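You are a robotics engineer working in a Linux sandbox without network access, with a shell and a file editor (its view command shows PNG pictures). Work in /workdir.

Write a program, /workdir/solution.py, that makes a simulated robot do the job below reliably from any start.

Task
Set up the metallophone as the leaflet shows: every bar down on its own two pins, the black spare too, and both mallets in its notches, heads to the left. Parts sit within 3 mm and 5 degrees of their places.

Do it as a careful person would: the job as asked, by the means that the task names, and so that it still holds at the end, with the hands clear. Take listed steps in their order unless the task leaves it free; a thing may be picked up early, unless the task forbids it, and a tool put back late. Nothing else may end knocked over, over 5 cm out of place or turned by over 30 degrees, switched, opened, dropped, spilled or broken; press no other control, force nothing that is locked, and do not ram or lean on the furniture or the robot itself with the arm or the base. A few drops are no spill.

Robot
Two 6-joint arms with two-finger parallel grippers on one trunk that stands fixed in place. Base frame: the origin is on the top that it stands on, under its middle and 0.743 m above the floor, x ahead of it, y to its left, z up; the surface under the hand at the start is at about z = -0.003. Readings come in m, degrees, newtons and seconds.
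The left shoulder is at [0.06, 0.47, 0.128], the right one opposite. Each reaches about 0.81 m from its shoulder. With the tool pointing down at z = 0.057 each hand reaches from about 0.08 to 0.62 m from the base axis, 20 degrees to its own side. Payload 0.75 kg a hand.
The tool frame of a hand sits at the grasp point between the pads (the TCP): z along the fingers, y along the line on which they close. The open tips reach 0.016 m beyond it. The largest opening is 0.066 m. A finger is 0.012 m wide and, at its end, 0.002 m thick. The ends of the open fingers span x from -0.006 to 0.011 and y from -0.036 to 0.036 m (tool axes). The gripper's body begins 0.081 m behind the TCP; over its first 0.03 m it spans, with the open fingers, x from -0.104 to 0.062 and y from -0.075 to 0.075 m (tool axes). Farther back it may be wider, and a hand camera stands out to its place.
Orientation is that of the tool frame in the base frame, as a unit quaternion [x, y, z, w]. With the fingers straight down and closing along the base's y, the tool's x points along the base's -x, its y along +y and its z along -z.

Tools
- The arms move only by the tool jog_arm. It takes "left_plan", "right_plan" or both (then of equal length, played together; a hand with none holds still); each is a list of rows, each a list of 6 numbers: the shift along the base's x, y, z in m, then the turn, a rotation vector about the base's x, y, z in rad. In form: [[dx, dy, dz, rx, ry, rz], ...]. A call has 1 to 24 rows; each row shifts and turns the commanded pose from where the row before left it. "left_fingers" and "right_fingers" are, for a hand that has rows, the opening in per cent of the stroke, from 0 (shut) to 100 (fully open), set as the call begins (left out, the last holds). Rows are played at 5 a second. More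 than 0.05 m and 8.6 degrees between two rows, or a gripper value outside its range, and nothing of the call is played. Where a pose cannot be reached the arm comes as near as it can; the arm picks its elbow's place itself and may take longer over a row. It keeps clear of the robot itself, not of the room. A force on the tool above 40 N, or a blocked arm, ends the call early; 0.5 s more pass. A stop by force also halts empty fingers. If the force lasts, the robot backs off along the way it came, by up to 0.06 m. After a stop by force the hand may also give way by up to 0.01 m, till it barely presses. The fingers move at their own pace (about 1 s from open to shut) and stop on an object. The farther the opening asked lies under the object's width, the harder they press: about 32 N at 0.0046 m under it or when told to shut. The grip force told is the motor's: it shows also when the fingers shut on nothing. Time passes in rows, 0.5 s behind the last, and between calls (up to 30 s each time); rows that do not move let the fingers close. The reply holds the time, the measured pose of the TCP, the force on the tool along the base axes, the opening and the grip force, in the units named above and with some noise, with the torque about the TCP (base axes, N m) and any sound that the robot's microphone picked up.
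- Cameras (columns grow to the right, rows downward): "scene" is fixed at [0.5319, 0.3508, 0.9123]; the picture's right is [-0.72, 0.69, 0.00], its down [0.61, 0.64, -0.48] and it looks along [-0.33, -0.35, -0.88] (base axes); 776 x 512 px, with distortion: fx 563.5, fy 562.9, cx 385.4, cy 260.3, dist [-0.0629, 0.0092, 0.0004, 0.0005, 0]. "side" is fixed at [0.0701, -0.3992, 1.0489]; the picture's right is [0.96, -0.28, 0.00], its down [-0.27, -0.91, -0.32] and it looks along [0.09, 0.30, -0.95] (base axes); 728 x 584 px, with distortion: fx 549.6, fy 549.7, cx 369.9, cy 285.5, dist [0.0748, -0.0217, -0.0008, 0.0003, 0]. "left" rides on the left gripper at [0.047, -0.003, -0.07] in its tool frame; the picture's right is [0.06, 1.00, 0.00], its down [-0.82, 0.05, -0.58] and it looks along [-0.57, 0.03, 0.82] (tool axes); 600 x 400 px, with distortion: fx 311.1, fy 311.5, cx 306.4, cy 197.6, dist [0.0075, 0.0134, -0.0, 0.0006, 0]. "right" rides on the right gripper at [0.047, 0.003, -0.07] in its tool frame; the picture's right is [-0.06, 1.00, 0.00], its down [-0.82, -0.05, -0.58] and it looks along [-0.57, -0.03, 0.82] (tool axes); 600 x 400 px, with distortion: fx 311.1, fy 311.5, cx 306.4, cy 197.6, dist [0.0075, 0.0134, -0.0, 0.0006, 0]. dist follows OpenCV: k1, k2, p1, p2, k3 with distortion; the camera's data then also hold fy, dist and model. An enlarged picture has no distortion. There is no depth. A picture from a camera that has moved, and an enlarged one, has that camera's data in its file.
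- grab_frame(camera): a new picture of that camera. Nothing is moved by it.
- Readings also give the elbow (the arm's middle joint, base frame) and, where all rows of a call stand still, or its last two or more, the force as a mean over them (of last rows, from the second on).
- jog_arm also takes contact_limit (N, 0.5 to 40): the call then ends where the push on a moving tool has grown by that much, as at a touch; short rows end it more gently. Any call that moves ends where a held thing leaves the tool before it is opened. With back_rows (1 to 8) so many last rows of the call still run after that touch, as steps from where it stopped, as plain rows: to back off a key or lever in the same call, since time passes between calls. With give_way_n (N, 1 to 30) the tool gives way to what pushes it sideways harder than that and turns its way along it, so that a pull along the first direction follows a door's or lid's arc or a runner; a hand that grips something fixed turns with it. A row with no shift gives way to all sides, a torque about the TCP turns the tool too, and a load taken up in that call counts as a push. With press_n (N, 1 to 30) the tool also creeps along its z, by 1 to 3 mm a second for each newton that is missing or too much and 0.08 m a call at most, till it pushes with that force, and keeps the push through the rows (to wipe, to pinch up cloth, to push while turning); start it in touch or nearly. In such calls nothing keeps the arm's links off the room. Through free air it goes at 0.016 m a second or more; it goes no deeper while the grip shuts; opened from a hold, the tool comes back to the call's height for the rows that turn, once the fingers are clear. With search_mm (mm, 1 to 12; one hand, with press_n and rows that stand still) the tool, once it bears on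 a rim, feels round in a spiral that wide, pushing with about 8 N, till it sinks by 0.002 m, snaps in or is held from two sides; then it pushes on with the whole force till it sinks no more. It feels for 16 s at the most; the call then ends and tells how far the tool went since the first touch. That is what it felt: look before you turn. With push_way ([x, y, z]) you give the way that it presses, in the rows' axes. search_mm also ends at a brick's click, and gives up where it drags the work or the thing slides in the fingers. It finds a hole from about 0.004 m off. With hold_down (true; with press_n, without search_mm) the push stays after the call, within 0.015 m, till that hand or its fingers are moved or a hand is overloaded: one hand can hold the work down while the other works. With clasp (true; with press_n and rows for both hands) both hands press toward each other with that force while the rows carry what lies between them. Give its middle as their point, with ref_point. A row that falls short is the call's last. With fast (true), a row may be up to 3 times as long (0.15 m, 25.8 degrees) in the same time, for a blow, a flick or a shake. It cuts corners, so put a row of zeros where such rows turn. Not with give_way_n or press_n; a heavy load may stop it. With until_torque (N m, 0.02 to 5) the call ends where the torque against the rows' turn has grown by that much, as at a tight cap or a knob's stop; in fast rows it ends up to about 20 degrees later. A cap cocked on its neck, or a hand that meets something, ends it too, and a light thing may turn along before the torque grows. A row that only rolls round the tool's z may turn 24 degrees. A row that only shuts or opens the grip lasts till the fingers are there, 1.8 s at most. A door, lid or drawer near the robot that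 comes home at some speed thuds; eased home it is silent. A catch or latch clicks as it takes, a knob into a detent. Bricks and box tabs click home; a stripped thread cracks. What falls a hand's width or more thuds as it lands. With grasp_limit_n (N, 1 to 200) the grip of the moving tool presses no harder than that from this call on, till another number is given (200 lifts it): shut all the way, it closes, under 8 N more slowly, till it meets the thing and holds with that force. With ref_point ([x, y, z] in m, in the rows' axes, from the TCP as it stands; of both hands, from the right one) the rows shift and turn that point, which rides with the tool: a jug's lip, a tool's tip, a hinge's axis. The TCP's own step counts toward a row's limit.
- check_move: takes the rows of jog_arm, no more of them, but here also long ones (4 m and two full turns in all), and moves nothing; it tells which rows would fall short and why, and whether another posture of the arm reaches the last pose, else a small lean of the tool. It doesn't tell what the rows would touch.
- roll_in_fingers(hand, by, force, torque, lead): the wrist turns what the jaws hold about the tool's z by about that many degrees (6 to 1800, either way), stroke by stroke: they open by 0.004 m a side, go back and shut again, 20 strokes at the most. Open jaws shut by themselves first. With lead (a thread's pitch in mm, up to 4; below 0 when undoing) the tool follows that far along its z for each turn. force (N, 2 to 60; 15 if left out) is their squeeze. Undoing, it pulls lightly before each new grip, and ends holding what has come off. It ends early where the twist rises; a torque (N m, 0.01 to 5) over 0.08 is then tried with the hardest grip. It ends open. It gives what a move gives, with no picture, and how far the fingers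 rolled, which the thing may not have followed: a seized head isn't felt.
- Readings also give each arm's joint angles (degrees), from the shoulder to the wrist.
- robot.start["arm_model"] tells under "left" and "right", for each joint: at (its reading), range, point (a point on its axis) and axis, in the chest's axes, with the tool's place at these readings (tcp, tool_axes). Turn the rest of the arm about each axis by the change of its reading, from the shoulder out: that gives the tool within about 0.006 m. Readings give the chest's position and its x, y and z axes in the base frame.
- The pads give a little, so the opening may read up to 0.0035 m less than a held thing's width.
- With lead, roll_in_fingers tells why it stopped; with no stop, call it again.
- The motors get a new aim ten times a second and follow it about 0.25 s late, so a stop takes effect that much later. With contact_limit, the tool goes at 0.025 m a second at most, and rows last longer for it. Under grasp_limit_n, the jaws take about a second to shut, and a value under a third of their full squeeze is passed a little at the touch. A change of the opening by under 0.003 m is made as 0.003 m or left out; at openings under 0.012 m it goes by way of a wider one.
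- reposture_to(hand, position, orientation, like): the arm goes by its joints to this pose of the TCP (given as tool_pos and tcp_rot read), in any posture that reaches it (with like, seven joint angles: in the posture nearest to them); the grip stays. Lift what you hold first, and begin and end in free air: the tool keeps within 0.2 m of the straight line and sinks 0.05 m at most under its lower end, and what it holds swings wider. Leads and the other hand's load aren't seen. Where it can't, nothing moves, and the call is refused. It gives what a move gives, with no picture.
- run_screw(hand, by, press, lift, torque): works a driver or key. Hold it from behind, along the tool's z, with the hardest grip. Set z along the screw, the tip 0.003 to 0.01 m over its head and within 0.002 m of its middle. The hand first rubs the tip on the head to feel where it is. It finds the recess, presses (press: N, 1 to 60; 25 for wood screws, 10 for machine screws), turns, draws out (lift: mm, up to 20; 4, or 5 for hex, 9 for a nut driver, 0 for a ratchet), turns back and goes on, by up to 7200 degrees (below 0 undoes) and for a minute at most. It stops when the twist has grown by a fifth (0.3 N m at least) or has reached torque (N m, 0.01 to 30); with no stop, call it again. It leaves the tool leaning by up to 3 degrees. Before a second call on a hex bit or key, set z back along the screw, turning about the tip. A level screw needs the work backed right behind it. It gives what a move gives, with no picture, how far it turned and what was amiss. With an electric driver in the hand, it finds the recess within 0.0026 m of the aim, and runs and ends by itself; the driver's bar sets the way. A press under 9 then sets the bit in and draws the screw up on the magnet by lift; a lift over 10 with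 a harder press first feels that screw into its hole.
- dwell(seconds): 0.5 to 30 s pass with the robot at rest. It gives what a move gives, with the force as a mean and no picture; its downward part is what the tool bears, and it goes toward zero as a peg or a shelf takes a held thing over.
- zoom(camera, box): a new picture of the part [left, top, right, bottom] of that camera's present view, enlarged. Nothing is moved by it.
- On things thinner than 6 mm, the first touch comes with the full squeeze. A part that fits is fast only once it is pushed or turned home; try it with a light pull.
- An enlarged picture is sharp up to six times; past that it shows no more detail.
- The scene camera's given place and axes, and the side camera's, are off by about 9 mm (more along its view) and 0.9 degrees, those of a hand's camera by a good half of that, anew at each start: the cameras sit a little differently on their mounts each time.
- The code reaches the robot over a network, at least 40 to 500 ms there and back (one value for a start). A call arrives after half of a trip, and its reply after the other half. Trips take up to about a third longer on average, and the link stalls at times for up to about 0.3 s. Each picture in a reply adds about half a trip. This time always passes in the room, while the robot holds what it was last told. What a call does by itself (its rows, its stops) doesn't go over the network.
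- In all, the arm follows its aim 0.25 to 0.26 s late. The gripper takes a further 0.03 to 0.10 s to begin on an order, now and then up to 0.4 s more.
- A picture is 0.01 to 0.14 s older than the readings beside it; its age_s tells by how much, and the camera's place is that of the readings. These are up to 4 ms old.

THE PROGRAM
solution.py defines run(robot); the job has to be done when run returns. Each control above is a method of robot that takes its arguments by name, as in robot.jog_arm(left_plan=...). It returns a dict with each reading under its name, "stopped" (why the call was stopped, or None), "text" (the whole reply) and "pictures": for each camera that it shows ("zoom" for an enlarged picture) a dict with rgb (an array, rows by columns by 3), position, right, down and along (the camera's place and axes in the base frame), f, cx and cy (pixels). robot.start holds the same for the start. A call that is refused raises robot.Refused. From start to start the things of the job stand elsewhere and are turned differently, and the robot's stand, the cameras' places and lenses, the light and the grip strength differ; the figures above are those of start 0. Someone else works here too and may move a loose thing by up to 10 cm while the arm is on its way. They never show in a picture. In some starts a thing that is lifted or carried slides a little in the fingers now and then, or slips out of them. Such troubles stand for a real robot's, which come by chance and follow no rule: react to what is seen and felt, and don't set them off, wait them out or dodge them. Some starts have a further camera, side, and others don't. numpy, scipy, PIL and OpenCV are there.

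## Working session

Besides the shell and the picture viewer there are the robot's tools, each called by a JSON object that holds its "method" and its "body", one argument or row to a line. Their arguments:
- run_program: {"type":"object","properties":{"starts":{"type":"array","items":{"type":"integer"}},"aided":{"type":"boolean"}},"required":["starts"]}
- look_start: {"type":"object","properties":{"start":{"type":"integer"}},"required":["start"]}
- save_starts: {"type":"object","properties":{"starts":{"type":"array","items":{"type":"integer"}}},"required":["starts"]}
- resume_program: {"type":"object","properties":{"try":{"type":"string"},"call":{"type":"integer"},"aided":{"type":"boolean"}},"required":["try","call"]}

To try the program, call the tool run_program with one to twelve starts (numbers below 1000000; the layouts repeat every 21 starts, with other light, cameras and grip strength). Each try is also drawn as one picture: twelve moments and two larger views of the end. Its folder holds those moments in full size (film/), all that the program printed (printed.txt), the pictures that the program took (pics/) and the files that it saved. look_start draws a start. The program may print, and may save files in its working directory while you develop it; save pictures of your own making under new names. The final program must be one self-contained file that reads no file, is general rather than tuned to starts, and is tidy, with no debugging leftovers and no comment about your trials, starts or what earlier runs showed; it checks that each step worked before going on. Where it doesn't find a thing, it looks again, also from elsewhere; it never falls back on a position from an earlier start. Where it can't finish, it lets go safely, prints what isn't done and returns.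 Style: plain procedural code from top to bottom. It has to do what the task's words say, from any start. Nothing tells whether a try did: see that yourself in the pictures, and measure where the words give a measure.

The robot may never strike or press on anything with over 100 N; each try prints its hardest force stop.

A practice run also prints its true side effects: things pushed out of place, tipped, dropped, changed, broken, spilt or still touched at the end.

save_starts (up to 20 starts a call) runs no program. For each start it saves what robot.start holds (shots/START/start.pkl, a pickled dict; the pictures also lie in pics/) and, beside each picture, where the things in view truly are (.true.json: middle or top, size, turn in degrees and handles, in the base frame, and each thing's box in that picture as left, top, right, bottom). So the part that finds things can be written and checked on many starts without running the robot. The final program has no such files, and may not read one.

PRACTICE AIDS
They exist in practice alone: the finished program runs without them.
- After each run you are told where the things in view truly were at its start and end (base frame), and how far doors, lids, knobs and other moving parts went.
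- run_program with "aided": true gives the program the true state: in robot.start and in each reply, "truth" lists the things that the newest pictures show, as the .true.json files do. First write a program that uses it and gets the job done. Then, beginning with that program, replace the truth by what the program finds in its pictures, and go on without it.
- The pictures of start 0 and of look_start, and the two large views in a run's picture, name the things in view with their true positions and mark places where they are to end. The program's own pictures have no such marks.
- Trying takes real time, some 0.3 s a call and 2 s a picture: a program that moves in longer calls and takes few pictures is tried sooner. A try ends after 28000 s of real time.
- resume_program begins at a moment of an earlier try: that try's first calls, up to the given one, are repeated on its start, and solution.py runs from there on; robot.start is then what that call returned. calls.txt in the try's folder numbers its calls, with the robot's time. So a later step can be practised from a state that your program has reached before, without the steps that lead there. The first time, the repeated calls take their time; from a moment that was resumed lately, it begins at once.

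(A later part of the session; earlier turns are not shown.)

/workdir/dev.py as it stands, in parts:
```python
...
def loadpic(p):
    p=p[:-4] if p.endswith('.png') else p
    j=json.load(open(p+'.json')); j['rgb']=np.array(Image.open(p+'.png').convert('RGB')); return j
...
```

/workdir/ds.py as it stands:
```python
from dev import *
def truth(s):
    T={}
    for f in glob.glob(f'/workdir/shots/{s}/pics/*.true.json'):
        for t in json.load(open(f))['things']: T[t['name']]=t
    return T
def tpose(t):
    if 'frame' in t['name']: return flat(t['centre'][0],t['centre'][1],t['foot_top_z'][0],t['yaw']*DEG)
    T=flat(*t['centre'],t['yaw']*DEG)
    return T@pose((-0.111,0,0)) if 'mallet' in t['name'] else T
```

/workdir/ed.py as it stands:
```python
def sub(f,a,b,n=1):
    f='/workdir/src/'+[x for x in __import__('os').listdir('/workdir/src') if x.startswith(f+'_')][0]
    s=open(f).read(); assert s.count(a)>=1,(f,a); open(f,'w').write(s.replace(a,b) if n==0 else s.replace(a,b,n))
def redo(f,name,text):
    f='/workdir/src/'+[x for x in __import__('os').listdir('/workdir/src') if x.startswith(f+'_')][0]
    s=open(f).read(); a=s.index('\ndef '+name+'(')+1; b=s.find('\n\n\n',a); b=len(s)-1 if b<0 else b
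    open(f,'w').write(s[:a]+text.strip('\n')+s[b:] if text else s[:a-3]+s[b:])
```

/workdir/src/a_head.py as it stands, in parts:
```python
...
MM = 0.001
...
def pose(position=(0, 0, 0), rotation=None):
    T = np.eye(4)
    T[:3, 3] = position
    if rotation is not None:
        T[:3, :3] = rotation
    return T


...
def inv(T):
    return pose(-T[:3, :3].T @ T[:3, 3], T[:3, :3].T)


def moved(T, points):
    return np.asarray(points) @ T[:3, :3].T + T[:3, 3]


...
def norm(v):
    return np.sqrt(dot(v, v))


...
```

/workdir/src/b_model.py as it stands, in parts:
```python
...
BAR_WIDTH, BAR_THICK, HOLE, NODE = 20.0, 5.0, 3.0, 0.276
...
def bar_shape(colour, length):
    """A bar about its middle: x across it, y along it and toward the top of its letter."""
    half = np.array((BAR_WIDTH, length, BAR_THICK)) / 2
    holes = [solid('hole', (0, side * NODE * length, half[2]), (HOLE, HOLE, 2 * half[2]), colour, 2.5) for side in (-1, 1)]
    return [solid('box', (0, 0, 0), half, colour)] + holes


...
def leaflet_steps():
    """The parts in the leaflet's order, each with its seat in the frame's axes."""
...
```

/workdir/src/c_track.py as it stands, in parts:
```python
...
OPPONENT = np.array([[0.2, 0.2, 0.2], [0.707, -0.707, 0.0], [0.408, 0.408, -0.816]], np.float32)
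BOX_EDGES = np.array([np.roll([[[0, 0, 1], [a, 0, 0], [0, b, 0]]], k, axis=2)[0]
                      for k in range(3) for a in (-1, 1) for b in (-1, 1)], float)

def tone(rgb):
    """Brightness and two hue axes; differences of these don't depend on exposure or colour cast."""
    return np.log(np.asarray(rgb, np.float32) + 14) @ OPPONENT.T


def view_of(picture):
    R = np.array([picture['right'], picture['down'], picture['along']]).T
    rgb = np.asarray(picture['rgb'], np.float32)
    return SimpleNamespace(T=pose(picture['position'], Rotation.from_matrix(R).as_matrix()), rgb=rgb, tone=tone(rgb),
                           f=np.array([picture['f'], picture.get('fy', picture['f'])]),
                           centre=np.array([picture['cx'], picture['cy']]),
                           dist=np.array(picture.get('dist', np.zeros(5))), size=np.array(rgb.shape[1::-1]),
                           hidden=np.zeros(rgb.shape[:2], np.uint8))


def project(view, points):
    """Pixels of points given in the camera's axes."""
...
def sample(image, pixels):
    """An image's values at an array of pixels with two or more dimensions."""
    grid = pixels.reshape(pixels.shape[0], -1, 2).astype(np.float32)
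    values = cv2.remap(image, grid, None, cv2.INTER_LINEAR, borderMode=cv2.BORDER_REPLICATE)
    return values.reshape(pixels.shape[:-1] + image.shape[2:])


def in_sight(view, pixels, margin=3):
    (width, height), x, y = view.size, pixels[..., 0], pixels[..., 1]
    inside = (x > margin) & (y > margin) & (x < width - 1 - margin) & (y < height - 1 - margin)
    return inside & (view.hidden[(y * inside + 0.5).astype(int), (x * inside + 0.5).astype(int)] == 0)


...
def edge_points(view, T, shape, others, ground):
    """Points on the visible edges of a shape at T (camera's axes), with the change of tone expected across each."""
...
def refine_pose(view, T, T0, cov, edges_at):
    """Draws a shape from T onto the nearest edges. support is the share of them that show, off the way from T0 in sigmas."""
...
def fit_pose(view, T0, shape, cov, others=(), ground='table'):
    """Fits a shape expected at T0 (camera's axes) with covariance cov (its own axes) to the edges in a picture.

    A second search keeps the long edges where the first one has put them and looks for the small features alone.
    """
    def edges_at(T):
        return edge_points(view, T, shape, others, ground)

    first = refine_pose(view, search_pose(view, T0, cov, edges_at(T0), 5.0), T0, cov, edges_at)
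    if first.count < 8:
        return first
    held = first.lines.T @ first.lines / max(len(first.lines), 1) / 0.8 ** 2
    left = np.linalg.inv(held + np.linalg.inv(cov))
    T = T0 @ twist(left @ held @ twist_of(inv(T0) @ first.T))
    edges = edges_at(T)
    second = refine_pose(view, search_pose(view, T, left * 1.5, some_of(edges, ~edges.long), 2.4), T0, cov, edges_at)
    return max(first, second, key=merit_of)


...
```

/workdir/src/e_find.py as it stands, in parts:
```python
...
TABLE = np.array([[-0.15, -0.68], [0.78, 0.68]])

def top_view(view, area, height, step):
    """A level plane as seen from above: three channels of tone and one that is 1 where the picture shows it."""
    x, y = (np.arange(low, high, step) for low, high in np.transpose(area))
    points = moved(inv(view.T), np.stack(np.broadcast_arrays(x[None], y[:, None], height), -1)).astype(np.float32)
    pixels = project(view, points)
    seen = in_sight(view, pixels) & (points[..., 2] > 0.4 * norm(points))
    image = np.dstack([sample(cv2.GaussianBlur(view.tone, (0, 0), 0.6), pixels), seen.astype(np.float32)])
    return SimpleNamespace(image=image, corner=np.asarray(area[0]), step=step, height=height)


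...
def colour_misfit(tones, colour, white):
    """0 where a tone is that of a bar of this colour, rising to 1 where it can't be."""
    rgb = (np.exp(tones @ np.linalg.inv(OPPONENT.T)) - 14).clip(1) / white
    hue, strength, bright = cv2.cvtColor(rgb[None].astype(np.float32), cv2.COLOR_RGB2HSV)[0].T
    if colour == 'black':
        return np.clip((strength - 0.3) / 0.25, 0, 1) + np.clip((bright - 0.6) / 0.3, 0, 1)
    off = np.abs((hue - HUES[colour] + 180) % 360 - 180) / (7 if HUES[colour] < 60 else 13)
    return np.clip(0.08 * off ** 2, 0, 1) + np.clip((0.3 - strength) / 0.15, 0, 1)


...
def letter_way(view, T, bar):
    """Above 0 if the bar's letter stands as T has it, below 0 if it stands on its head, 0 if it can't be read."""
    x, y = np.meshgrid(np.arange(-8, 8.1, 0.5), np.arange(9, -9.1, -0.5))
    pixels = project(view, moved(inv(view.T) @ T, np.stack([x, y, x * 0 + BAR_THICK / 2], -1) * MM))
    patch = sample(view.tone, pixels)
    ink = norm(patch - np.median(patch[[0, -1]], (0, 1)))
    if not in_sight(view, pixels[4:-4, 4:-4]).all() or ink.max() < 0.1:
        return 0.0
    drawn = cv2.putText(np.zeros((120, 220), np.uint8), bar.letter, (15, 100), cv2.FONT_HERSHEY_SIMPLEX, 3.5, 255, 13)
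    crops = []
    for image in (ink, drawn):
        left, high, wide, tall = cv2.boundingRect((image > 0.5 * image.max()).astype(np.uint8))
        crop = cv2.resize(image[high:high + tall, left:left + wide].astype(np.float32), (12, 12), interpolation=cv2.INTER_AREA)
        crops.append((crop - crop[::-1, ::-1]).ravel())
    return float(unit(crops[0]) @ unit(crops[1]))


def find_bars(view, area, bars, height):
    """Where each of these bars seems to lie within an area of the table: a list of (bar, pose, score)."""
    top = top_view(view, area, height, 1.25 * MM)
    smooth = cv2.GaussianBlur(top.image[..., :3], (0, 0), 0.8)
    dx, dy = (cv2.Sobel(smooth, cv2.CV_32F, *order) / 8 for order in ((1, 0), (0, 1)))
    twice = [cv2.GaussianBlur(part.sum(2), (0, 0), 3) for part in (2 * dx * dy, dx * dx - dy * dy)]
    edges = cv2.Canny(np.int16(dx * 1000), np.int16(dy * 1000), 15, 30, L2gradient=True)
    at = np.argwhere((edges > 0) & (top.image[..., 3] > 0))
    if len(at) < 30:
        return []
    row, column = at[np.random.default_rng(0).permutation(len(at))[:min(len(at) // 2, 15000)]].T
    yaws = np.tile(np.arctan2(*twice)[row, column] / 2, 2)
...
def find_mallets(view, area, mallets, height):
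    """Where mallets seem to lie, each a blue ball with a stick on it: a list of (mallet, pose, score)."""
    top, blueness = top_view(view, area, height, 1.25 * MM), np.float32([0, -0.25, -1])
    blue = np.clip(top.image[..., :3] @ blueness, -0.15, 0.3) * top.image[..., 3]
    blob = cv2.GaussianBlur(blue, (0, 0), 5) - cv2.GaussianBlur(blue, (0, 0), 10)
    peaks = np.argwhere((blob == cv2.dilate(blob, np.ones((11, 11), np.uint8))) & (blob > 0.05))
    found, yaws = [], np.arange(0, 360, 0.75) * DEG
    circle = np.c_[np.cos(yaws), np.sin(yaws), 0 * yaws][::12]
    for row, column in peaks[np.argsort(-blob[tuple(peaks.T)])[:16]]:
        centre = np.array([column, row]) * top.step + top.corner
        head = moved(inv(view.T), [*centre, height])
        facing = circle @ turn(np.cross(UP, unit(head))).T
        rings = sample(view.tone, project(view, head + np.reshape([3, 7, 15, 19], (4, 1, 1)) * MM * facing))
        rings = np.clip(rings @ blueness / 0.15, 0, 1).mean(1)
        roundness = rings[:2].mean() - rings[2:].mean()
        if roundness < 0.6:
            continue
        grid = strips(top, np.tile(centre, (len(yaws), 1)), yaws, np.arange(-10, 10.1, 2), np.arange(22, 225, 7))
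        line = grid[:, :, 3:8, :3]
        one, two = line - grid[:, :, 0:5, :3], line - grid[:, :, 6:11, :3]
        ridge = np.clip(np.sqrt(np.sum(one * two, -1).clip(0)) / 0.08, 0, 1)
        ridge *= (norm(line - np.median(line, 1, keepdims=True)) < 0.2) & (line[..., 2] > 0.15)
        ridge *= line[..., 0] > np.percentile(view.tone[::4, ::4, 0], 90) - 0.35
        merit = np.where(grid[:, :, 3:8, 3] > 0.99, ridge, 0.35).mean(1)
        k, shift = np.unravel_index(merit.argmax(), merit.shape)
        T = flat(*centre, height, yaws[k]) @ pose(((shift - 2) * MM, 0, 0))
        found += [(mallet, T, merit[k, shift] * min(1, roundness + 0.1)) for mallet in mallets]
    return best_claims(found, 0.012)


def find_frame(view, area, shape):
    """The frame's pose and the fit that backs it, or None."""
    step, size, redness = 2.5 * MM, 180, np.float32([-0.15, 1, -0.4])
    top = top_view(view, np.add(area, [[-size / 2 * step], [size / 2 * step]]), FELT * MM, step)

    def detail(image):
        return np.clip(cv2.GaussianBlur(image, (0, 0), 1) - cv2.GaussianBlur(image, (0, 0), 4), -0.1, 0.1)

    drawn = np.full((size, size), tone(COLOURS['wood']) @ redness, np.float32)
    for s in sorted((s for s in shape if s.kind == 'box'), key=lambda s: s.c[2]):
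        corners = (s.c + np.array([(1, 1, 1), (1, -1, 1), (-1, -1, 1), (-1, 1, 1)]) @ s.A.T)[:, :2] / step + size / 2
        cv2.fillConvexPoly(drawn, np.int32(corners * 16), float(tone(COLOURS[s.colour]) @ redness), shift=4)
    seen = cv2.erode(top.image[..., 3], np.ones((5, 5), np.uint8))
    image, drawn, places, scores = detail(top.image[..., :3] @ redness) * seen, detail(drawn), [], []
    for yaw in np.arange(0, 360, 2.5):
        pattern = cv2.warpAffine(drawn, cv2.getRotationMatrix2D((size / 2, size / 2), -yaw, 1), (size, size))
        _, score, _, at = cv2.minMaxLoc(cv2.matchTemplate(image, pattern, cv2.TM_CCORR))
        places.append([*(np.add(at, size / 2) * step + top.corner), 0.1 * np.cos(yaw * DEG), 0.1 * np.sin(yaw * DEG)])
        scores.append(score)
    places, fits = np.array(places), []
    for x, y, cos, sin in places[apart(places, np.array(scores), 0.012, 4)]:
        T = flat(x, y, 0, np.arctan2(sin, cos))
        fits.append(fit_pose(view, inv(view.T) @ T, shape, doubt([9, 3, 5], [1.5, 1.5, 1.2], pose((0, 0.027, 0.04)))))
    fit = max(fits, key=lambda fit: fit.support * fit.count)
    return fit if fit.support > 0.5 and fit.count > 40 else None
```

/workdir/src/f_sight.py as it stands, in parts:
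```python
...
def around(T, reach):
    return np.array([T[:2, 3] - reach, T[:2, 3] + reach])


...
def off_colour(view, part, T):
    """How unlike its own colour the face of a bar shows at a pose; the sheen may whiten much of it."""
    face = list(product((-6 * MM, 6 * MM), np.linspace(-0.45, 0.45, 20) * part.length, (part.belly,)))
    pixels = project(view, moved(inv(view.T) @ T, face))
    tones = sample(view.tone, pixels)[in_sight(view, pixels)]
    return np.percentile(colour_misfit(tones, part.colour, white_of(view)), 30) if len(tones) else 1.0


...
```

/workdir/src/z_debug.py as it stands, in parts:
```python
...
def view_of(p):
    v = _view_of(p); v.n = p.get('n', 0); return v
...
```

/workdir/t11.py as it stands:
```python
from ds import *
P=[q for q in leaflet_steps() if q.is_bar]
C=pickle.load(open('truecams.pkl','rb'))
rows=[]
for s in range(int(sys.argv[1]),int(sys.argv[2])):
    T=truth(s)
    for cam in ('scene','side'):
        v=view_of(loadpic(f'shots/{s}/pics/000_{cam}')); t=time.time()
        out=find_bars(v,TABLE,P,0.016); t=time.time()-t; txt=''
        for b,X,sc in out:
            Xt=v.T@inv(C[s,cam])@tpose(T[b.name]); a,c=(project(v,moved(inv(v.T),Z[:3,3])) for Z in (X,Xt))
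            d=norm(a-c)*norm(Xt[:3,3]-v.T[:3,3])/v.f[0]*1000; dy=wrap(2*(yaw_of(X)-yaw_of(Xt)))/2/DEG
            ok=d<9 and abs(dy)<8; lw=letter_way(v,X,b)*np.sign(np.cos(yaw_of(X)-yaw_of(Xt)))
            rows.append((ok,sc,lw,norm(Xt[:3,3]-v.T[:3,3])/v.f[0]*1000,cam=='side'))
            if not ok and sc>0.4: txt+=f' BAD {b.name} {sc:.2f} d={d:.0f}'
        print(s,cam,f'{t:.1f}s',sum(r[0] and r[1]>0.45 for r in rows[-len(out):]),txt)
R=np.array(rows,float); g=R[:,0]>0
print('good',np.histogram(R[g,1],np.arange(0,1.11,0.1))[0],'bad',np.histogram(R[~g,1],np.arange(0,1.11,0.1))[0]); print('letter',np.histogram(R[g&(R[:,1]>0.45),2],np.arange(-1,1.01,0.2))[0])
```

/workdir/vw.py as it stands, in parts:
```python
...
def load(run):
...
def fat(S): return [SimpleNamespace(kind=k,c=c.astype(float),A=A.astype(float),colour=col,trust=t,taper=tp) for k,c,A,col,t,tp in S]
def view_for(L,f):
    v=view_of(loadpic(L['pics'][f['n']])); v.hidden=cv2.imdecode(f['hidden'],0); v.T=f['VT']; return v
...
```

View /workdir/m0.png

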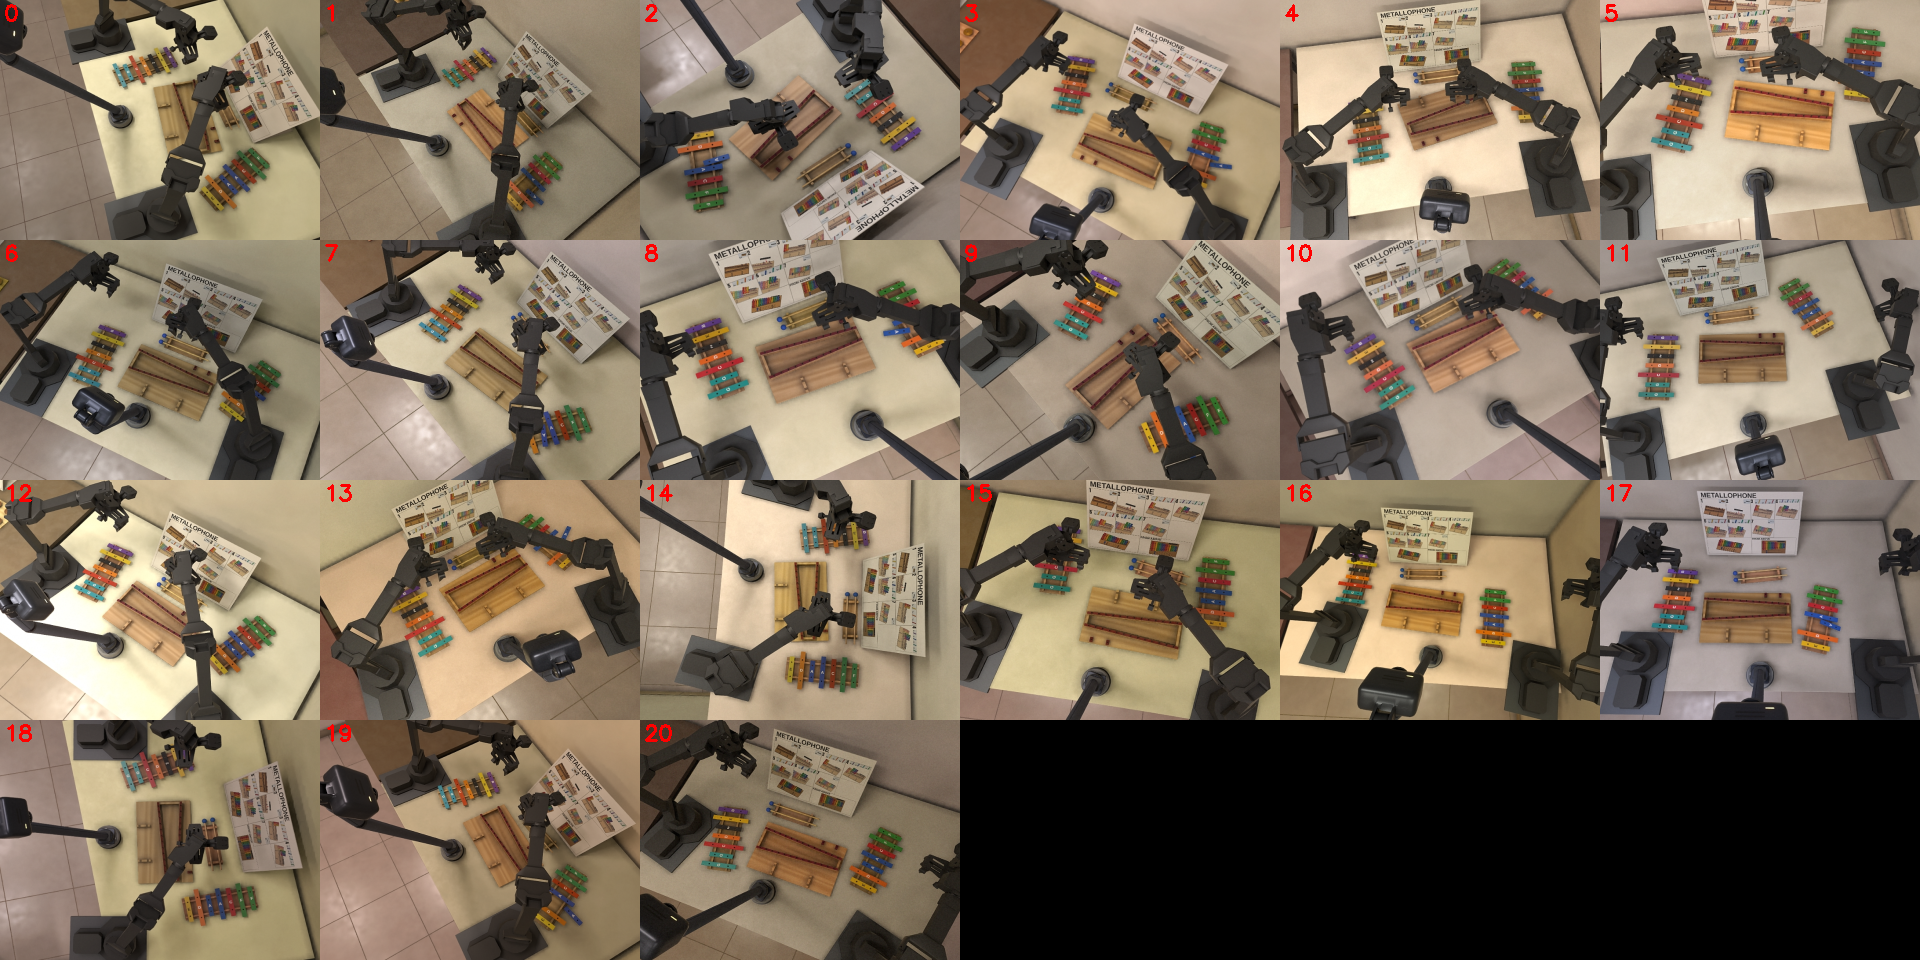

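```bash
cd /workdir && cp -r src old/src_v4 && cat ed.py && python3 - <<'E'
from ed import *
sub('c','''def tone(rgb):
    """Brightness and two hue axes; differences of these don't depend on exposure or colour cast."""
    return np.log(np.asarray(rgb, np.float32) + 14) @ OPPONENT.T''','''def tone(rgb):
    """Brightness and two hue axes; differences of these depend little on exposure, colour cast or grain."""
    return np.log(np.asarray(rgb, np.float32) @ PALER + 14) @ OPPONENT.T''')
sub('c','''BOX_EDGES = ''','''PALER = np.float32((1 - float(__import__('os').environ.get('A', 0.2))) * np.eye(3) + float(__import__('os').environ.get('A', 0.2)) / 3)
BOX_EDGES = ''')
sub('e','''rgb = (np.exp(tones @ np.linalg.inv(OPPONENT.T)) - 14).clip(1) / white''','''rgb = ((np.exp(tones @ np.linalg.inv(OPPONENT.T)) - 14) @ np.linalg.inv(PALER)).clip(1) / white''')
E
(for a in 0 0.3; do echo A=$a; A=$a python3 t11.py 0 21 | grep -E "BAD|good|letter|^16" | cut -c1-150; done > o1.txt) & (for a in 0.15 0.45; do echo A=$a; A=$a python3 t11.py 0 21 | grep -E "BAD|good|letter|^16"| cut -c1-150; done > o2.txt); wait; grep -E "A=|good|letter" o1.txt o2.txt
```

```text
def sub(f,a,b,n=1):
    f='/workdir/src/'+[x for x in __import__('os').listdir('/workdir/src') if x.startswith(f+'_')][0]
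    s=open(f).read(); assert s.count(a)>=1,(f,a); open(f,'w').write(s.replace(a,b) if n==0 else s.replace(a,b,n))
def redo(f,name,text):
    f='/workdir/src/'+[x for x in __import__('os').listdir('/workdir/src') if x.startswith(f+'_')][0]
    s=open(f).read(); a=s.index('\ndef '+name+'(')+1; b=s.find('\n\n\n',a); b=len(s)-1 if b<0 else b
    open(f,'w').write(s[:a]+text.strip('\n')+s[b:] if text else s[:a-3]+s[b:])
o1.txt:A=0
o1.txt:good [  0   0   0   1   7  30  49  64 155 189   8] bad [ 0  0  0  9 18 11  2  1  1  0  0]
o1.txt:letter [  0   0   2  10  19  20  49 109 230  62]
o1.txt:A=0.3
o1.txt:good [  0   0   0   1  12  28  37  60 149 218  21] bad [ 0  0  0 10 10  5  1  0  0  0  0]
o1.txt:letter [  0   0   1   4   8  14  37  71 270 114]
o2.txt:A=0.15
o2.txt:good [  0   0   0   1  10  29  44  62 155 201  19] bad [ 0  0  0  8 13  5  3  1  0  0  0]
o2.txt:letter [  0   0   2   7  15  17  44  88 252  90]
o2.txt:A=0.45
o2.txt:good [  0   0   0   2  11  28  37  60 158 203  24] bad [ 0  0  0 10 14  4  2  0  0  0  0]
o2.txt:letter [  0   0   1   3   5  17  34  59 270 128]
```

```bash
cd /workdir && cat > t42.py <<'E'
from vw import *
L=load('021'); P=[q for q in leaflet_steps() if q.is_bar]
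for n in (19,69,76,84,85):
    f=[f for f in L['fits'] if f['n']==n]
    v=view_for(L,f[-1]) if f else view_of(loadpic(L['pics'][n]))
    for h in (0.018,):
        out=find_bars(v,TABLE if not f else around(v.T,0.25),P,h)
        print(n,' '.join('%s:%.2f'%(t.name[0]+'-'+t.name.split()[1],s) for t,T,s in out))
E
for a in 0 0.3 0.5; do echo A=$a; A=$a python3 t42.py; done; python3 vw.py 021 2 1.3 43 54
```

```text
A=0
19 s-black:0.79 s-orange:0.65 l-yellow:0.46 l-orange:0.39 s-teal:0.34 l-purple:0.33
69 s-teal:0.82 s-orange:0.58 l-orange:0.44 l-teal:0.42 l-yellow:0.33
76 s-orange:0.52 s-teal:0.43 s-yellow:0.40 l-yellow:0.37 s-black:0.32
84 s-blue:0.93 l-green:0.91 l-purple:0.89 s-green:0.88 s-yellow:0.83 l-blue:0.83 l-red:0.74 l-teal:0.73 s-teal:0.71 s-red:0.70 l-orange:0.54 l-yellow:0.49 s-black:0.45
85 s-black:0.90 s-blue:0.87 l-green:0.83 l-blue:0.81 s-green:0.79 s-teal:0.75 l-red:0.65 l-teal:0.65 s-yellow:0.59 l-orange:0.55 l-yellow:0.41 s-red:0.39
A=0.3
19 s-black:0.79 s-orange:0.65 l-yellow:0.46 l-orange:0.37 s-teal:0.34 l-purple:0.32
69 s-teal:0.77 s-orange:0.58 l-orange:0.45 l-teal:0.40 s-yellow:0.32
76 s-orange:0.52 s-teal:0.41 l-yellow:0.38 s-yellow:0.37 s-black:0.32
84 s-blue:0.97 l-green:0.94 s-green:0.92 l-purple:0.90 l-blue:0.86 s-black:0.81 s-red:0.85 l-teal:0.83 s-yellow:0.82 s-teal:0.82 l-red:0.79 s-orange:0.77 l-orange:0.74 l-yellow:0.68
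85 s-blue:0.90 s-black:0.90 l-green:0.87 l-blue:0.87 s-green:0.84 s-teal:0.80 l-red:0.77 s-yellow:0.74 l-teal:0.70 s-orange:0.64 l-orange:0.60
A=0.5
19 s-black:0.77 s-orange:0.65 l-yellow:0.46 l-orange:0.36 s-teal:0.32 l-purple:0.32
69 s-teal:0.79 s-orange:0.58 l-orange:0.45 l-teal:0.43 s-yellow:0.31
76 s-orange:0.53 s-teal:0.41 l-teal:0.32 s-yellow:0.36 l-yellow:0.34 l-orange:0.31 s-black:0.31
84 s-blue:1.01 s-green:0.98 l-green:0.95 s-yellow:0.93 s-black:0.88 s-red:0.89 l-purple:0.88 l-teal:0.88 l-blue:0.86 s-teal:0.85 s-orange:0.84 l-orange:0.83 l-red:0.79 l-yellow:0.75
85 s-blue:0.94 l-green:0.89 l-blue:0.89 s-black:0.87 s-green:0.83 s-yellow:0.82 s-teal:0.81 l-red:0.77 l-teal:0.72 s-orange:0.72 l-orange:0.69 l-yellow:0.45
(53, 53)
```

View /workdir/m0.png

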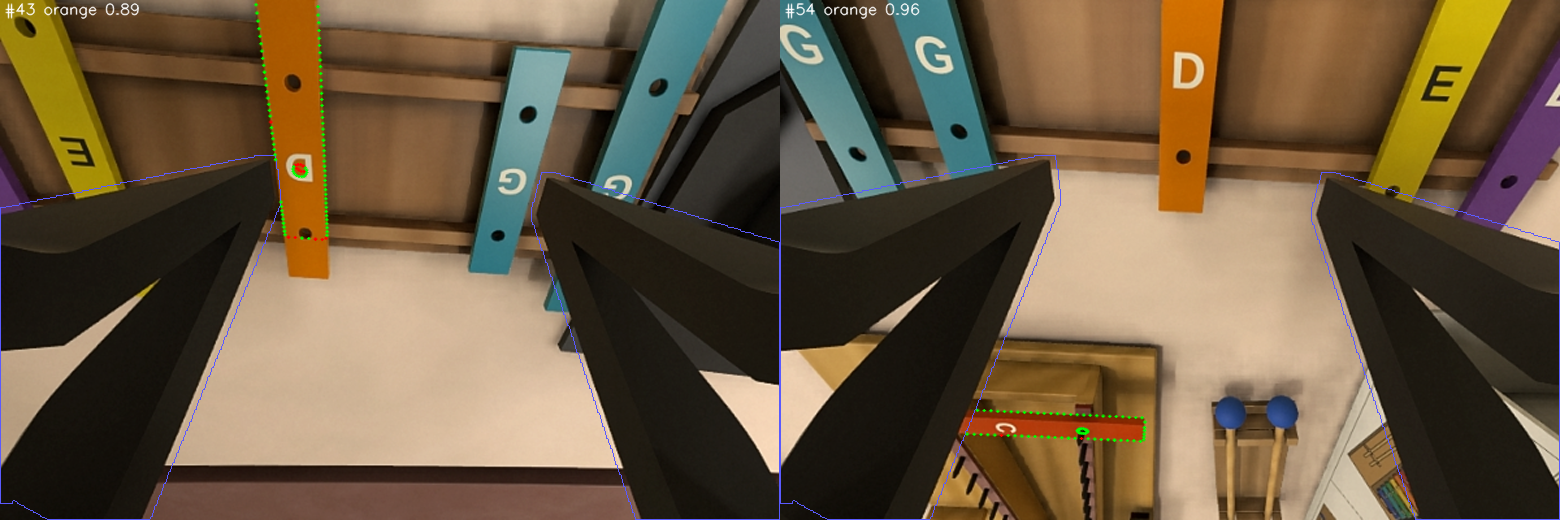

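```bash
cd /workdir && grep -l "find_mallets" t*.py; grep -l "find_frame" t*.py; cat t12.py; cat t18.py; python3 -c "
import pickle;d=pickle.load(open('shots/0/start.pkl','rb'));print(d['arm_model']['right']['range'])"; (A=0 python3 t38.py 20 | head -12| cut -c1-140 > o1.txt) & (A=0.4 python3 t38.py 20 | head -12| cut -c1-140 > o2.txt); wait; cat o1.txt o2.txt
```

```text
t13.py
t14.py
t13.py
from ds import *
P=[q for q in leaflet_steps() if q.is_bar and q.colour!='black']
C=pickle.load(open('truecams.pkl','rb'))
rows=[]
for s in range(21):
    T=truth(s)
    for cam in ('scene','side'):
        v=view_of(loadpic(f'shots/{s}/pics/000_{cam}')); v.T=C[s,cam]
        px=v.rgb[::4,::4].reshape(-1,3).astype(float)+1
        pale=px[px.min(1)>=np.percentile(px.min(1),88)].mean(0)
        for b in P:
            u=project(v,moved(inv(v.T)@tpose(T[b.name]),[(x*MM,y*b.length,0.0025) for x in (-4,4) for y in (-.42,-.36,-.17,.17,.36,.42)]))
            if not in_sight(v,u).all(): continue
            c=sample(v.rgb,u[None])[0].astype(float); m=np.median(c,0)
            if np.median(np.abs(c-m))>5 or (m.max()-m.min())/m.max()<0.3: continue
            rows.append((b.colour,m,pale/pale.mean(),s,cam))
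for e in (0,0.5,1):
    for col in HUES:
        h=np.array([cv2.cvtColor((r[1]/r[2]**e)[None,None].astype(np.float32),cv2.COLOR_RGB2HSV)[0,0] for r in rows if r[0]==col]); hh=(h[:,0]+40)%360-40
        print(e,col,len(h),np.percentile(hh,[0,5,25,50,75,95,100]).round(),np.percentile(h[:,1],[0,5,50]).round(2))
for s in (0,5,7,14,16,19): print(s,[(r[0][0],round(cv2.cvtColor((r[1])[None,None].astype(np.float32),cv2.COLOR_RGB2HSV)[0,0,0])) for r in rows if r[3]==s and r[4]=='side' and r[0] in('red','orange','yellow')])
from ds import *
import time
def mk(s):
    st=pickle.load(open(f'shots/{s}/start.pkl','rb')); rb=SimpleNamespace(start=st)
    job=SimpleNamespace(robot=rb,arms=[make_arm(rb,'left'),make_arm(rb,'right')],parts=leaflet_steps(),frame_shape=frame_shape())
    T=truth(s); z=T['metallophone frame']['foot_top_z'][0]
    job.frame=shifted(tpose(T['metallophone frame']),-UP*z)
    for p in job.parts:
        p.grips=grips_for(p); p.score=1
        if p.is_bar:
            if p.name in T: p.T=shifted(tpose(T[p.name]),-UP*z)
            else: print('missing',p.name); p.score=0
        else: p.T=shifted(tpose(T['ball mallet']),-UP*z)@flat(0,0,0,-np.pi/2)@pose((0.034*(p.name[0]=='s'),0,0))
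    for a in job.arms: a.parked=True
    return job
if __name__=='__main__':
  for s in range(int(sys.argv[1]),int(sys.argv[2])):
    job=mk(s); out=[]; t0=time.time()
    for p in job.parts:
        if p.score==0: continue
        txt=''
        for k in range(3):
            try: m=plan_move(job,p)
            except Setback as e: txt+='FAIL'; break
            ln=lambda T: round(np.degrees(np.arccos(min(1,-(T@m.grip)[2,2]))))
            txt+='%s%.0f%s%s%s'%(m.arm.name[0].upper(),m.cost,'/%d,%d'%(ln(p.T),ln(job.frame@m.goal)) if ln(p.T) else '','@%d'%(m.place*1000) if p.is_bar and abs(m.place)>0.02 else '','' if m.seating else '>')+('!%.0f'%(1000*room_at_shoulders(job,(p.T@m.grip)[None],m.opening)[0]) if room_at_shoulders(job,(p.T@m.grip)[None],m.opening)[0]<0.014 else '')
            p.T=job.frame@m.goal
            if m.seating: break
        p.rest=p.seat; out.append(txt)
    print(s,'%.0fs'%(time.time()-t0),' '.join(out),flush=True)
[[-175.0, 175.0], [-104.0, 70.0], [0.0, 0.0], [2.0, 178.0], [-175.0, 175.0], [-105.0, 126.0], [-175.0, 175.0]]
ball guesses           n   1 old med 0.99 new q10 0.97 med 0.97 low: #305:0.97
ball sight_again       n   2 old med 0.89 new q10 0.85 med 0.88 low: #308:0.84 #307:0.93
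ball sight_load        n   2 old med 0.93 new q10 0.93 med 0.95 low: #316:0.92 #309:0.98
ball sight_part        n   1 old med 0.97 new q10 0.98 med 0.98 low: #306:0.98
bar guesses            n  49 old med 0.92 new q10 0.20 med 0.97 low: #188:0.00 #189:0.00 #199:0.00 #198:0.04 #200:0.20 #197:0.20 #195:0.30
bar sight_again        n  48 old med 0.96 new q10 0.91 med 0.98 low: #192:0.11 #297:0.16 #298:0.45 #193:0.47 #172:0.90 #240:0.92 #252:0.92
bar sight_load         n  67 old med 0.95 new q10 0.93 med 0.97 low: #76:0.87 #289:0.89 #265:0.90 #208:0.90 #253:0.91 #206:0.92 #256:0.92
bar sight_part         n  12 old med 0.95 new q10 0.88 med 0.93 low: #140:0.56 #109:0.87 #56:0.89 #32:0.90 #110:0.90 #139:0.93 #95:0.93
fingers outer          n   6 old med 0.96 new q10 0.90 med 0.97 low: #12:0.88 #14:0.92 #6:0.96 #8:0.97 #10:0.98 #4:1.00
frame locate_frame     n  14 old med 0.39 new q10 0.35 med 0.38 low: #2:0.34 #286:0.35 #278:0.36 #314:0.36 #288:0.37 #294:0.37 #270:0.38
frame need_frame       n  47 old med 0.78 new q10 0.57 med 0.80 low: #266:0.54 #310:0.56 #274:0.56 #284:0.56 #254:0.57 #318:0.58 #290:0.63
black tf 29..42 s0.10 | blue th 218..224 s0.48 | green th 110..115 s0.36 | orange tf 14..17 s0.62 | orange th 16..28 s0.61 | purple tf 265..
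ball guesses           n   1 old med 0.99 new q10 0.98 med 0.98 low: #305:0.98
ball sight_again       n   2 old med 0.89 new q10 0.83 med 0.88 low: #308:0.82 #307:0.93
ball sight_load        n   2 old med 0.93 new q10 0.90 med 0.93 low: #316:0.90 #309:0.97
ball sight_part        n   1 old med 0.97 new q10 0.90 med 0.90 low: #306:0.90
bar guesses            n  49 old med 0.92 new q10 0.22 med 0.95 low: #188:0.00 #189:0.00 #199:0.00 #198:0.04 #197:0.10 #187:0.25 #200:0.30
bar sight_again        n  48 old med 0.96 new q10 0.89 med 0.96 low: #193:0.01 #297:0.16 #192:0.29 #298:0.44 #41:0.83 #252:0.91 #171:0.92
bar sight_load         n  67 old med 0.95 new q10 0.89 med 0.94 low: #76:0.84 #208:0.86 #98:0.86 #289:0.87 #62:0.88 #60:0.88 #265:0.89
bar sight_part         n  12 old med 0.95 new q10 0.88 med 0.94 low: #140:0.55 #56:0.88 #109:0.89 #32:0.92 #95:0.92 #31:0.94 #139:0.94
fingers outer          n   6 old med 0.96 new q10 0.91 med 0.98 low: #12:0.89 #14:0.94 #6:0.97 #8:0.98 #10:0.99 #4:1.00
frame locate_frame     n  14 old med 0.39 new q10 0.36 med 0.44 low: #314:0.35 #278:0.36 #286:0.36 #270:0.38 #2:0.39 #288:0.40 #294:0.43
frame need_frame       n  47 old med 0.78 new q10 0.63 med 0.78 low: #274:0.45 #266:0.46 #310:0.51 #318:0.59 #284:0.62 #254:0.63 #180:0.64
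black tf 29..42 s0.10 | blue th 218..224 s0.48 | green th 110..115 s0.36 | orange tf 15..17 s0.64 | orange th 16..28 s0.60 | purple tf 265..
```

```bash
cd /workdir && cp old/src_v4/c_track.py old/src_v4/e_find.py src/ && python3 - <<'E'
from ed import *
sub('c','''BOX_EDGES = ''','''PALER = np.float32(0.58 * np.eye(3) + 0.14)
BOX_EDGES = ''')
redo('c','view_of','''
def view_of(picture):
    """A picture with its camera; pale holds the tones of its colours mixed with grey, in which grain shows less."""
    R = Rotation.from_matrix(np.array([picture['right'], picture['down'], picture['along']]).T).as_matrix()
    rgb = np.asarray(picture['rgb'], np.float32)
    return SimpleNamespace(T=pose(picture['position'], R), rgb=rgb, tone=tone(rgb), pale=tone(rgb @ PALER),
                           f=np.array([picture['f'], picture.get('fy', picture['f'])]),
                           centre=np.array([picture['cx'], picture['cy']]),
                           dist=np.array(picture.get('dist', np.zeros(5))), size=np.array(rgb.shape[1::-1]),
                           hidden=np.zeros(rgb.shape[:2], np.uint8))
''')
sub('e','def top_view(view, area, height, step):','def top_view(view, tones, area, height, step):')
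sub('e','cv2.GaussianBlur(view.tone, (0, 0), 0.6)','cv2.GaussianBlur(tones, (0, 0), 0.6)')
sub('e','top = top_view(view, area, height, 1.25 * MM)\n    smooth','top = top_view(view, view.pale, area, height, 1.25 * MM)\n    smooth')
sub('e','top, blueness = top_view(view, area','top, blueness = top_view(view, view.tone, area')
sub('e','top = top_view(view, np.add','top = top_view(view, view.tone, np.add')
sub('e','''rgb = (np.exp(tones @ np.linalg.inv(OPPONENT.T)) - 14).clip(1) / white''','''rgb = ((np.exp(tones @ np.linalg.inv(OPPONENT.T)) - 14) @ np.linalg.inv(PALER)).clip(1) / white''')
sub('e','"""0 where a tone is','"""0 where a pale tone is')
sub('e','patch = sample(view.tone, pixels)','patch = sample(view.pale, pixels)')
sub('f','tones = sample(view.tone, pixels)[in_sight','tones = sample(view.pale, pixels)[in_sight')
E
cat > t43.py <<'E'
from vw import *
for run in sys.argv[1:]:
  L=load(run); out=[]
  for k,f in enumerate(L['fits']):
    if run=='19' and (150<k<290 or k>470): continue
    if f['what'] in('fingers','frame','ball') or f['support']<0.62: continue
    sh=bar_shape(f['what'],np.round((f['shape'][0][2][1,1]*2/MM+(0.44 if run in('19','20') else 0))*2)/2)
    v=view_for(L,f); q=refine_pose(v,f['T'],f['T0'],f['cov'],lambda X:edge_points(v,X,sh,fat(f['others']),f['ground']))
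    if q.support<0.66: continue
    e=q.edges; side=moved(inv(q.T),e.points)[:,1]>0; g=np.where(e.long,-1,e.owner*2+side)
    B=[(q.good[g==i].mean(),(g==i).sum(),i) for i in np.unique(g) if (g==i).sum()>4]
    out.append((round(min(B)[0],2),int(min(B)[1]),int(min(B)[2]),k,f['caller'][-5:],round(q.support,2),len(B)-1))
  out.sort(); print(run,len(out),' | '.join('%.2f n%d g%d #%d %s %.2f f%d'%o for o in out[:16])); print(' features',np.bincount([o[-1] for o in out if o[4]=='esses']))
E
python3 t43.py 19 20 21
```

```text
19 182 0.00 n10 g0 #368 _load 0.91 f4 | 0.00 n12 g1 #467 _load 0.73 f4 | 0.00 n16 g2 #362 esses 0.82 f2 | 0.10 n10 g1 #428 _load 0.95 f4 | 0.22 n9 g0 #95 _load 0.94 f3 | 0.22 n9 g1 #408 esses 0.79 f2 | 0.29 n11 g2 #418 again 0.89 f4 | 0.31 n16 g1 #406 esses 0.92 f4 | 0.32 n16 g5 #445 again 0.78 f3 | 0.33 n9 g1 #407 esses 0.77 f2 | 0.33 n17 g5 #443 again 0.82 f3 | 0.39 n18 g5 #449 _load 0.76 f3 | 0.39 n18 g5 #450 _load 0.77 f3 | 0.39 n18 g5 #451 _load 0.77 f3 | 0.40 n15 g5 #442 again 0.89 f3 | 0.40 n16 g5 #444 again 0.83 f3
 features [ 0  0  4 21 24]
20 157 0.00 n12 g0 #252 again 0.86 f4 | 0.02 n16 g5 #190 esses 0.67 f3 | 0.15 n9 g0 #62 _load 0.91 f3 | 0.50 n8 g5 #76 _load 0.87 f3 | 0.57 n7 g5 #78 _load 0.95 f3 | 0.58 n12 g2 #169 esses 0.96 f4 | 0.58 n19 g2 #253 _load 0.91 f4 | 0.65 n17 g5 #26 _load 0.93 f4 | 0.67 n9 g0 #68 _load 0.94 f3 | 0.67 n9 g5 #64 _load 0.94 f3 | 0.67 n9 g5 #66 _load 0.95 f3 | 0.67 n9 g5 #70 _load 0.95 f3 | 0.67 n18 g2 #265 _load 0.90 f3 | 0.67 n18 g2 #272 _load 0.93 f3 | 0.68 n21 g5 #218 _load 0.91 f3 | 0.69 n16 g2 #282 _load 0.91 f3
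 features [ 0  0  3 19 13]
21 28 0.00 n6 g1 #59 esses 0.73 f3 | 0.00 n7 g0 #53 esses 0.76 f2 | 0.05 n18 g2 #50 esses 0.73 f2 | 0.09 n11 g0 #46 esses 0.68 f4 | 0.17 n7 g0 #52 esses 0.82 f2 | 0.18 n11 g0 #45 esses 0.69 f4 | 0.45 n20 g2 #30 _part 0.93 f3 | 0.50 n8 g1 #43 esses 0.88 f2 | 0.50 n8 g1 #47 esses 0.88 f2 | 0.53 n15 g2 #56 again 0.76 f3 | 0.53 n19 g2 #17 _part 0.90 f3 | 0.70 n18 g2 #16 esses 0.94 f3 | 0.70 n20 g2 #33 _load 0.94 f3 | 0.72 n71 g-1 #29 _part 0.78 f4 | 0.75 n16 g5 #20 _load 0.97 f3 | 0.75 n16 g5 #22 _load 0.96 f3
 features [0 0 6 4 3]
```

```bash
cd /workdir && cat > t44.py <<'E'
from vw import *
def marks(view,T,length):
    along=np.arange(-length/2+4,length/2-4,1.0)
    pixels=project(view,moved(T,np.stack(np.broadcast_arrays(np.array([-7.5,-1.5,1.5,7.5]),along[:,None],2.5),-1)*MM))
    left,one,two,right=np.moveaxis(sample(view.pale,pixels),1,0); seen=in_sight(view,pixels).all(1)
    mark=np.maximum(norm(one-(left+right)/2),norm(two-(left+right)/2))-norm(left-right)
    reach=np.abs(along); bare=(reach>11)&(np.abs(reach-NODE*length)>6)&seen; letter=(reach<7)
    return np.sort(mark[bare])[-3] if bare.sum()>3 else -1, mark[letter&seen].max() if seen[letter].all() else 9, seen.mean()
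for run in sys.argv[1:]:
  L=load(run); out=[]
  for k,f in enumerate(L['fits']):
    if run=='19' and (150<k<290 or k>470): continue
    if f['what'] in('fingers','frame','ball') or f['support']<0.66 or f['caller'] not in('guesses','sight_part') or f['cov'][0,0]<1.5e-6: continue
    ln=np.round((f['shape'][0][2][1,1]*2/MM+(0.44 if run in('19','20') else 0))*2)/2
    out.append((*marks(view_for(L,f),f['T'],ln),k,f['what'][:3],f['support']))
  out.sort(reverse=True); print(run,len(out),' | '.join('%.2f L%.2f v%.1f #%d %s %.2f'%o for o in out[:14])); print(' letters',sorted((round(float(o[1]),2),o[3]) for o in out)[:8])
E
python3 t44.py 19 20 21
```

```text
19 42 0.85 L0.23 v1.0 #362 gre 0.71 | 0.82 L0.41 v1.0 #414 tea 0.82 | 0.65 L0.47 v0.9 #404 tea 0.85 | 0.41 L0.41 v1.0 #413 tea 0.72 | 0.14 L0.58 v0.9 #143 blu 0.92 | 0.08 L0.30 v1.0 #409 blu 0.92 | 0.06 L0.31 v1.0 #140 blu 0.86 | 0.05 L0.29 v1.0 #345 ora 0.96 | 0.04 L0.68 v1.0 #16 bla 0.97 | 0.03 L0.56 v0.7 #40 ora 0.94 | 0.03 L9.00 v0.8 #72 pur 0.93 | 0.03 L0.63 v1.0 #17 yel 0.91 | 0.02 L0.65 v0.9 #38 red 0.98 | 0.02 L0.59 v1.0 #26 bla 0.90
 letters [(0.12, 53), (0.15, 125), (0.19, 123), (0.2, 87), (0.23, 362), (0.23, 365), (0.29, 345), (0.29, 383)]
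20 33 0.09 L-0.01 v1.0 #190 ora 0.67 | 0.09 L0.17 v0.9 #95 ora 0.91 | 0.03 L0.84 v1.0 #16 bla 0.95 | 0.03 L0.55 v1.0 #239 tea 0.88 | 0.03 L0.64 v1.0 #17 yel 0.95 | 0.02 L0.50 v1.0 #85 pur 0.93 | 0.02 L0.48 v1.0 #31 ora 0.98 | 0.02 L0.53 v1.0 #153 pur 0.92 | 0.02 L0.61 v0.7 #40 red 0.95 | 0.02 L0.47 v0.9 #30 red 0.99 | 0.01 L0.57 v1.0 #124 tea 0.93 | 0.01 L0.57 v1.0 #84 yel 0.95 | 0.01 L0.60 v1.0 #109 red 0.96 | 0.01 L0.59 v1.0 #250 blu 0.88
 letters [(-0.01, 190), (0.17, 95), (0.34, 203), (0.39, 279), (0.39, 296), (0.4, 302), (0.47, 30), (0.47, 123)]
21 14 0.72 L9.00 v0.3 #52 ora 0.82 | 0.69 L9.00 v0.3 #53 ora 0.78 | 0.48 L0.29 v0.6 #47 ora 0.89 | 0.48 L0.29 v0.6 #43 ora 0.89 | 0.34 L0.23 v1.0 #46 ora 0.68 | 0.34 L0.24 v1.0 #45 ora 0.67 | 0.13 L9.00 v0.4 #50 ora 0.73 | 0.05 L0.07 v0.8 #59 ora 0.72 | 0.02 L0.76 v0.9 #16 bla 0.95 | 0.02 L0.77 v0.9 #30 ora 0.93 | 0.01 L0.77 v0.9 #28 red 0.99 | 0.01 L0.69 v0.6 #54 ora 0.96 | -0.01 L0.35 v1.0 #29 tea 0.78 | -0.02 L0.37 v0.9 #17 ora 0.88
 letters [(0.07, 59), (0.23, 46), (0.24, 45), (0.29, 43), (0.29, 47), (0.35, 29), (0.37, 17), (0.69, 54)]
```

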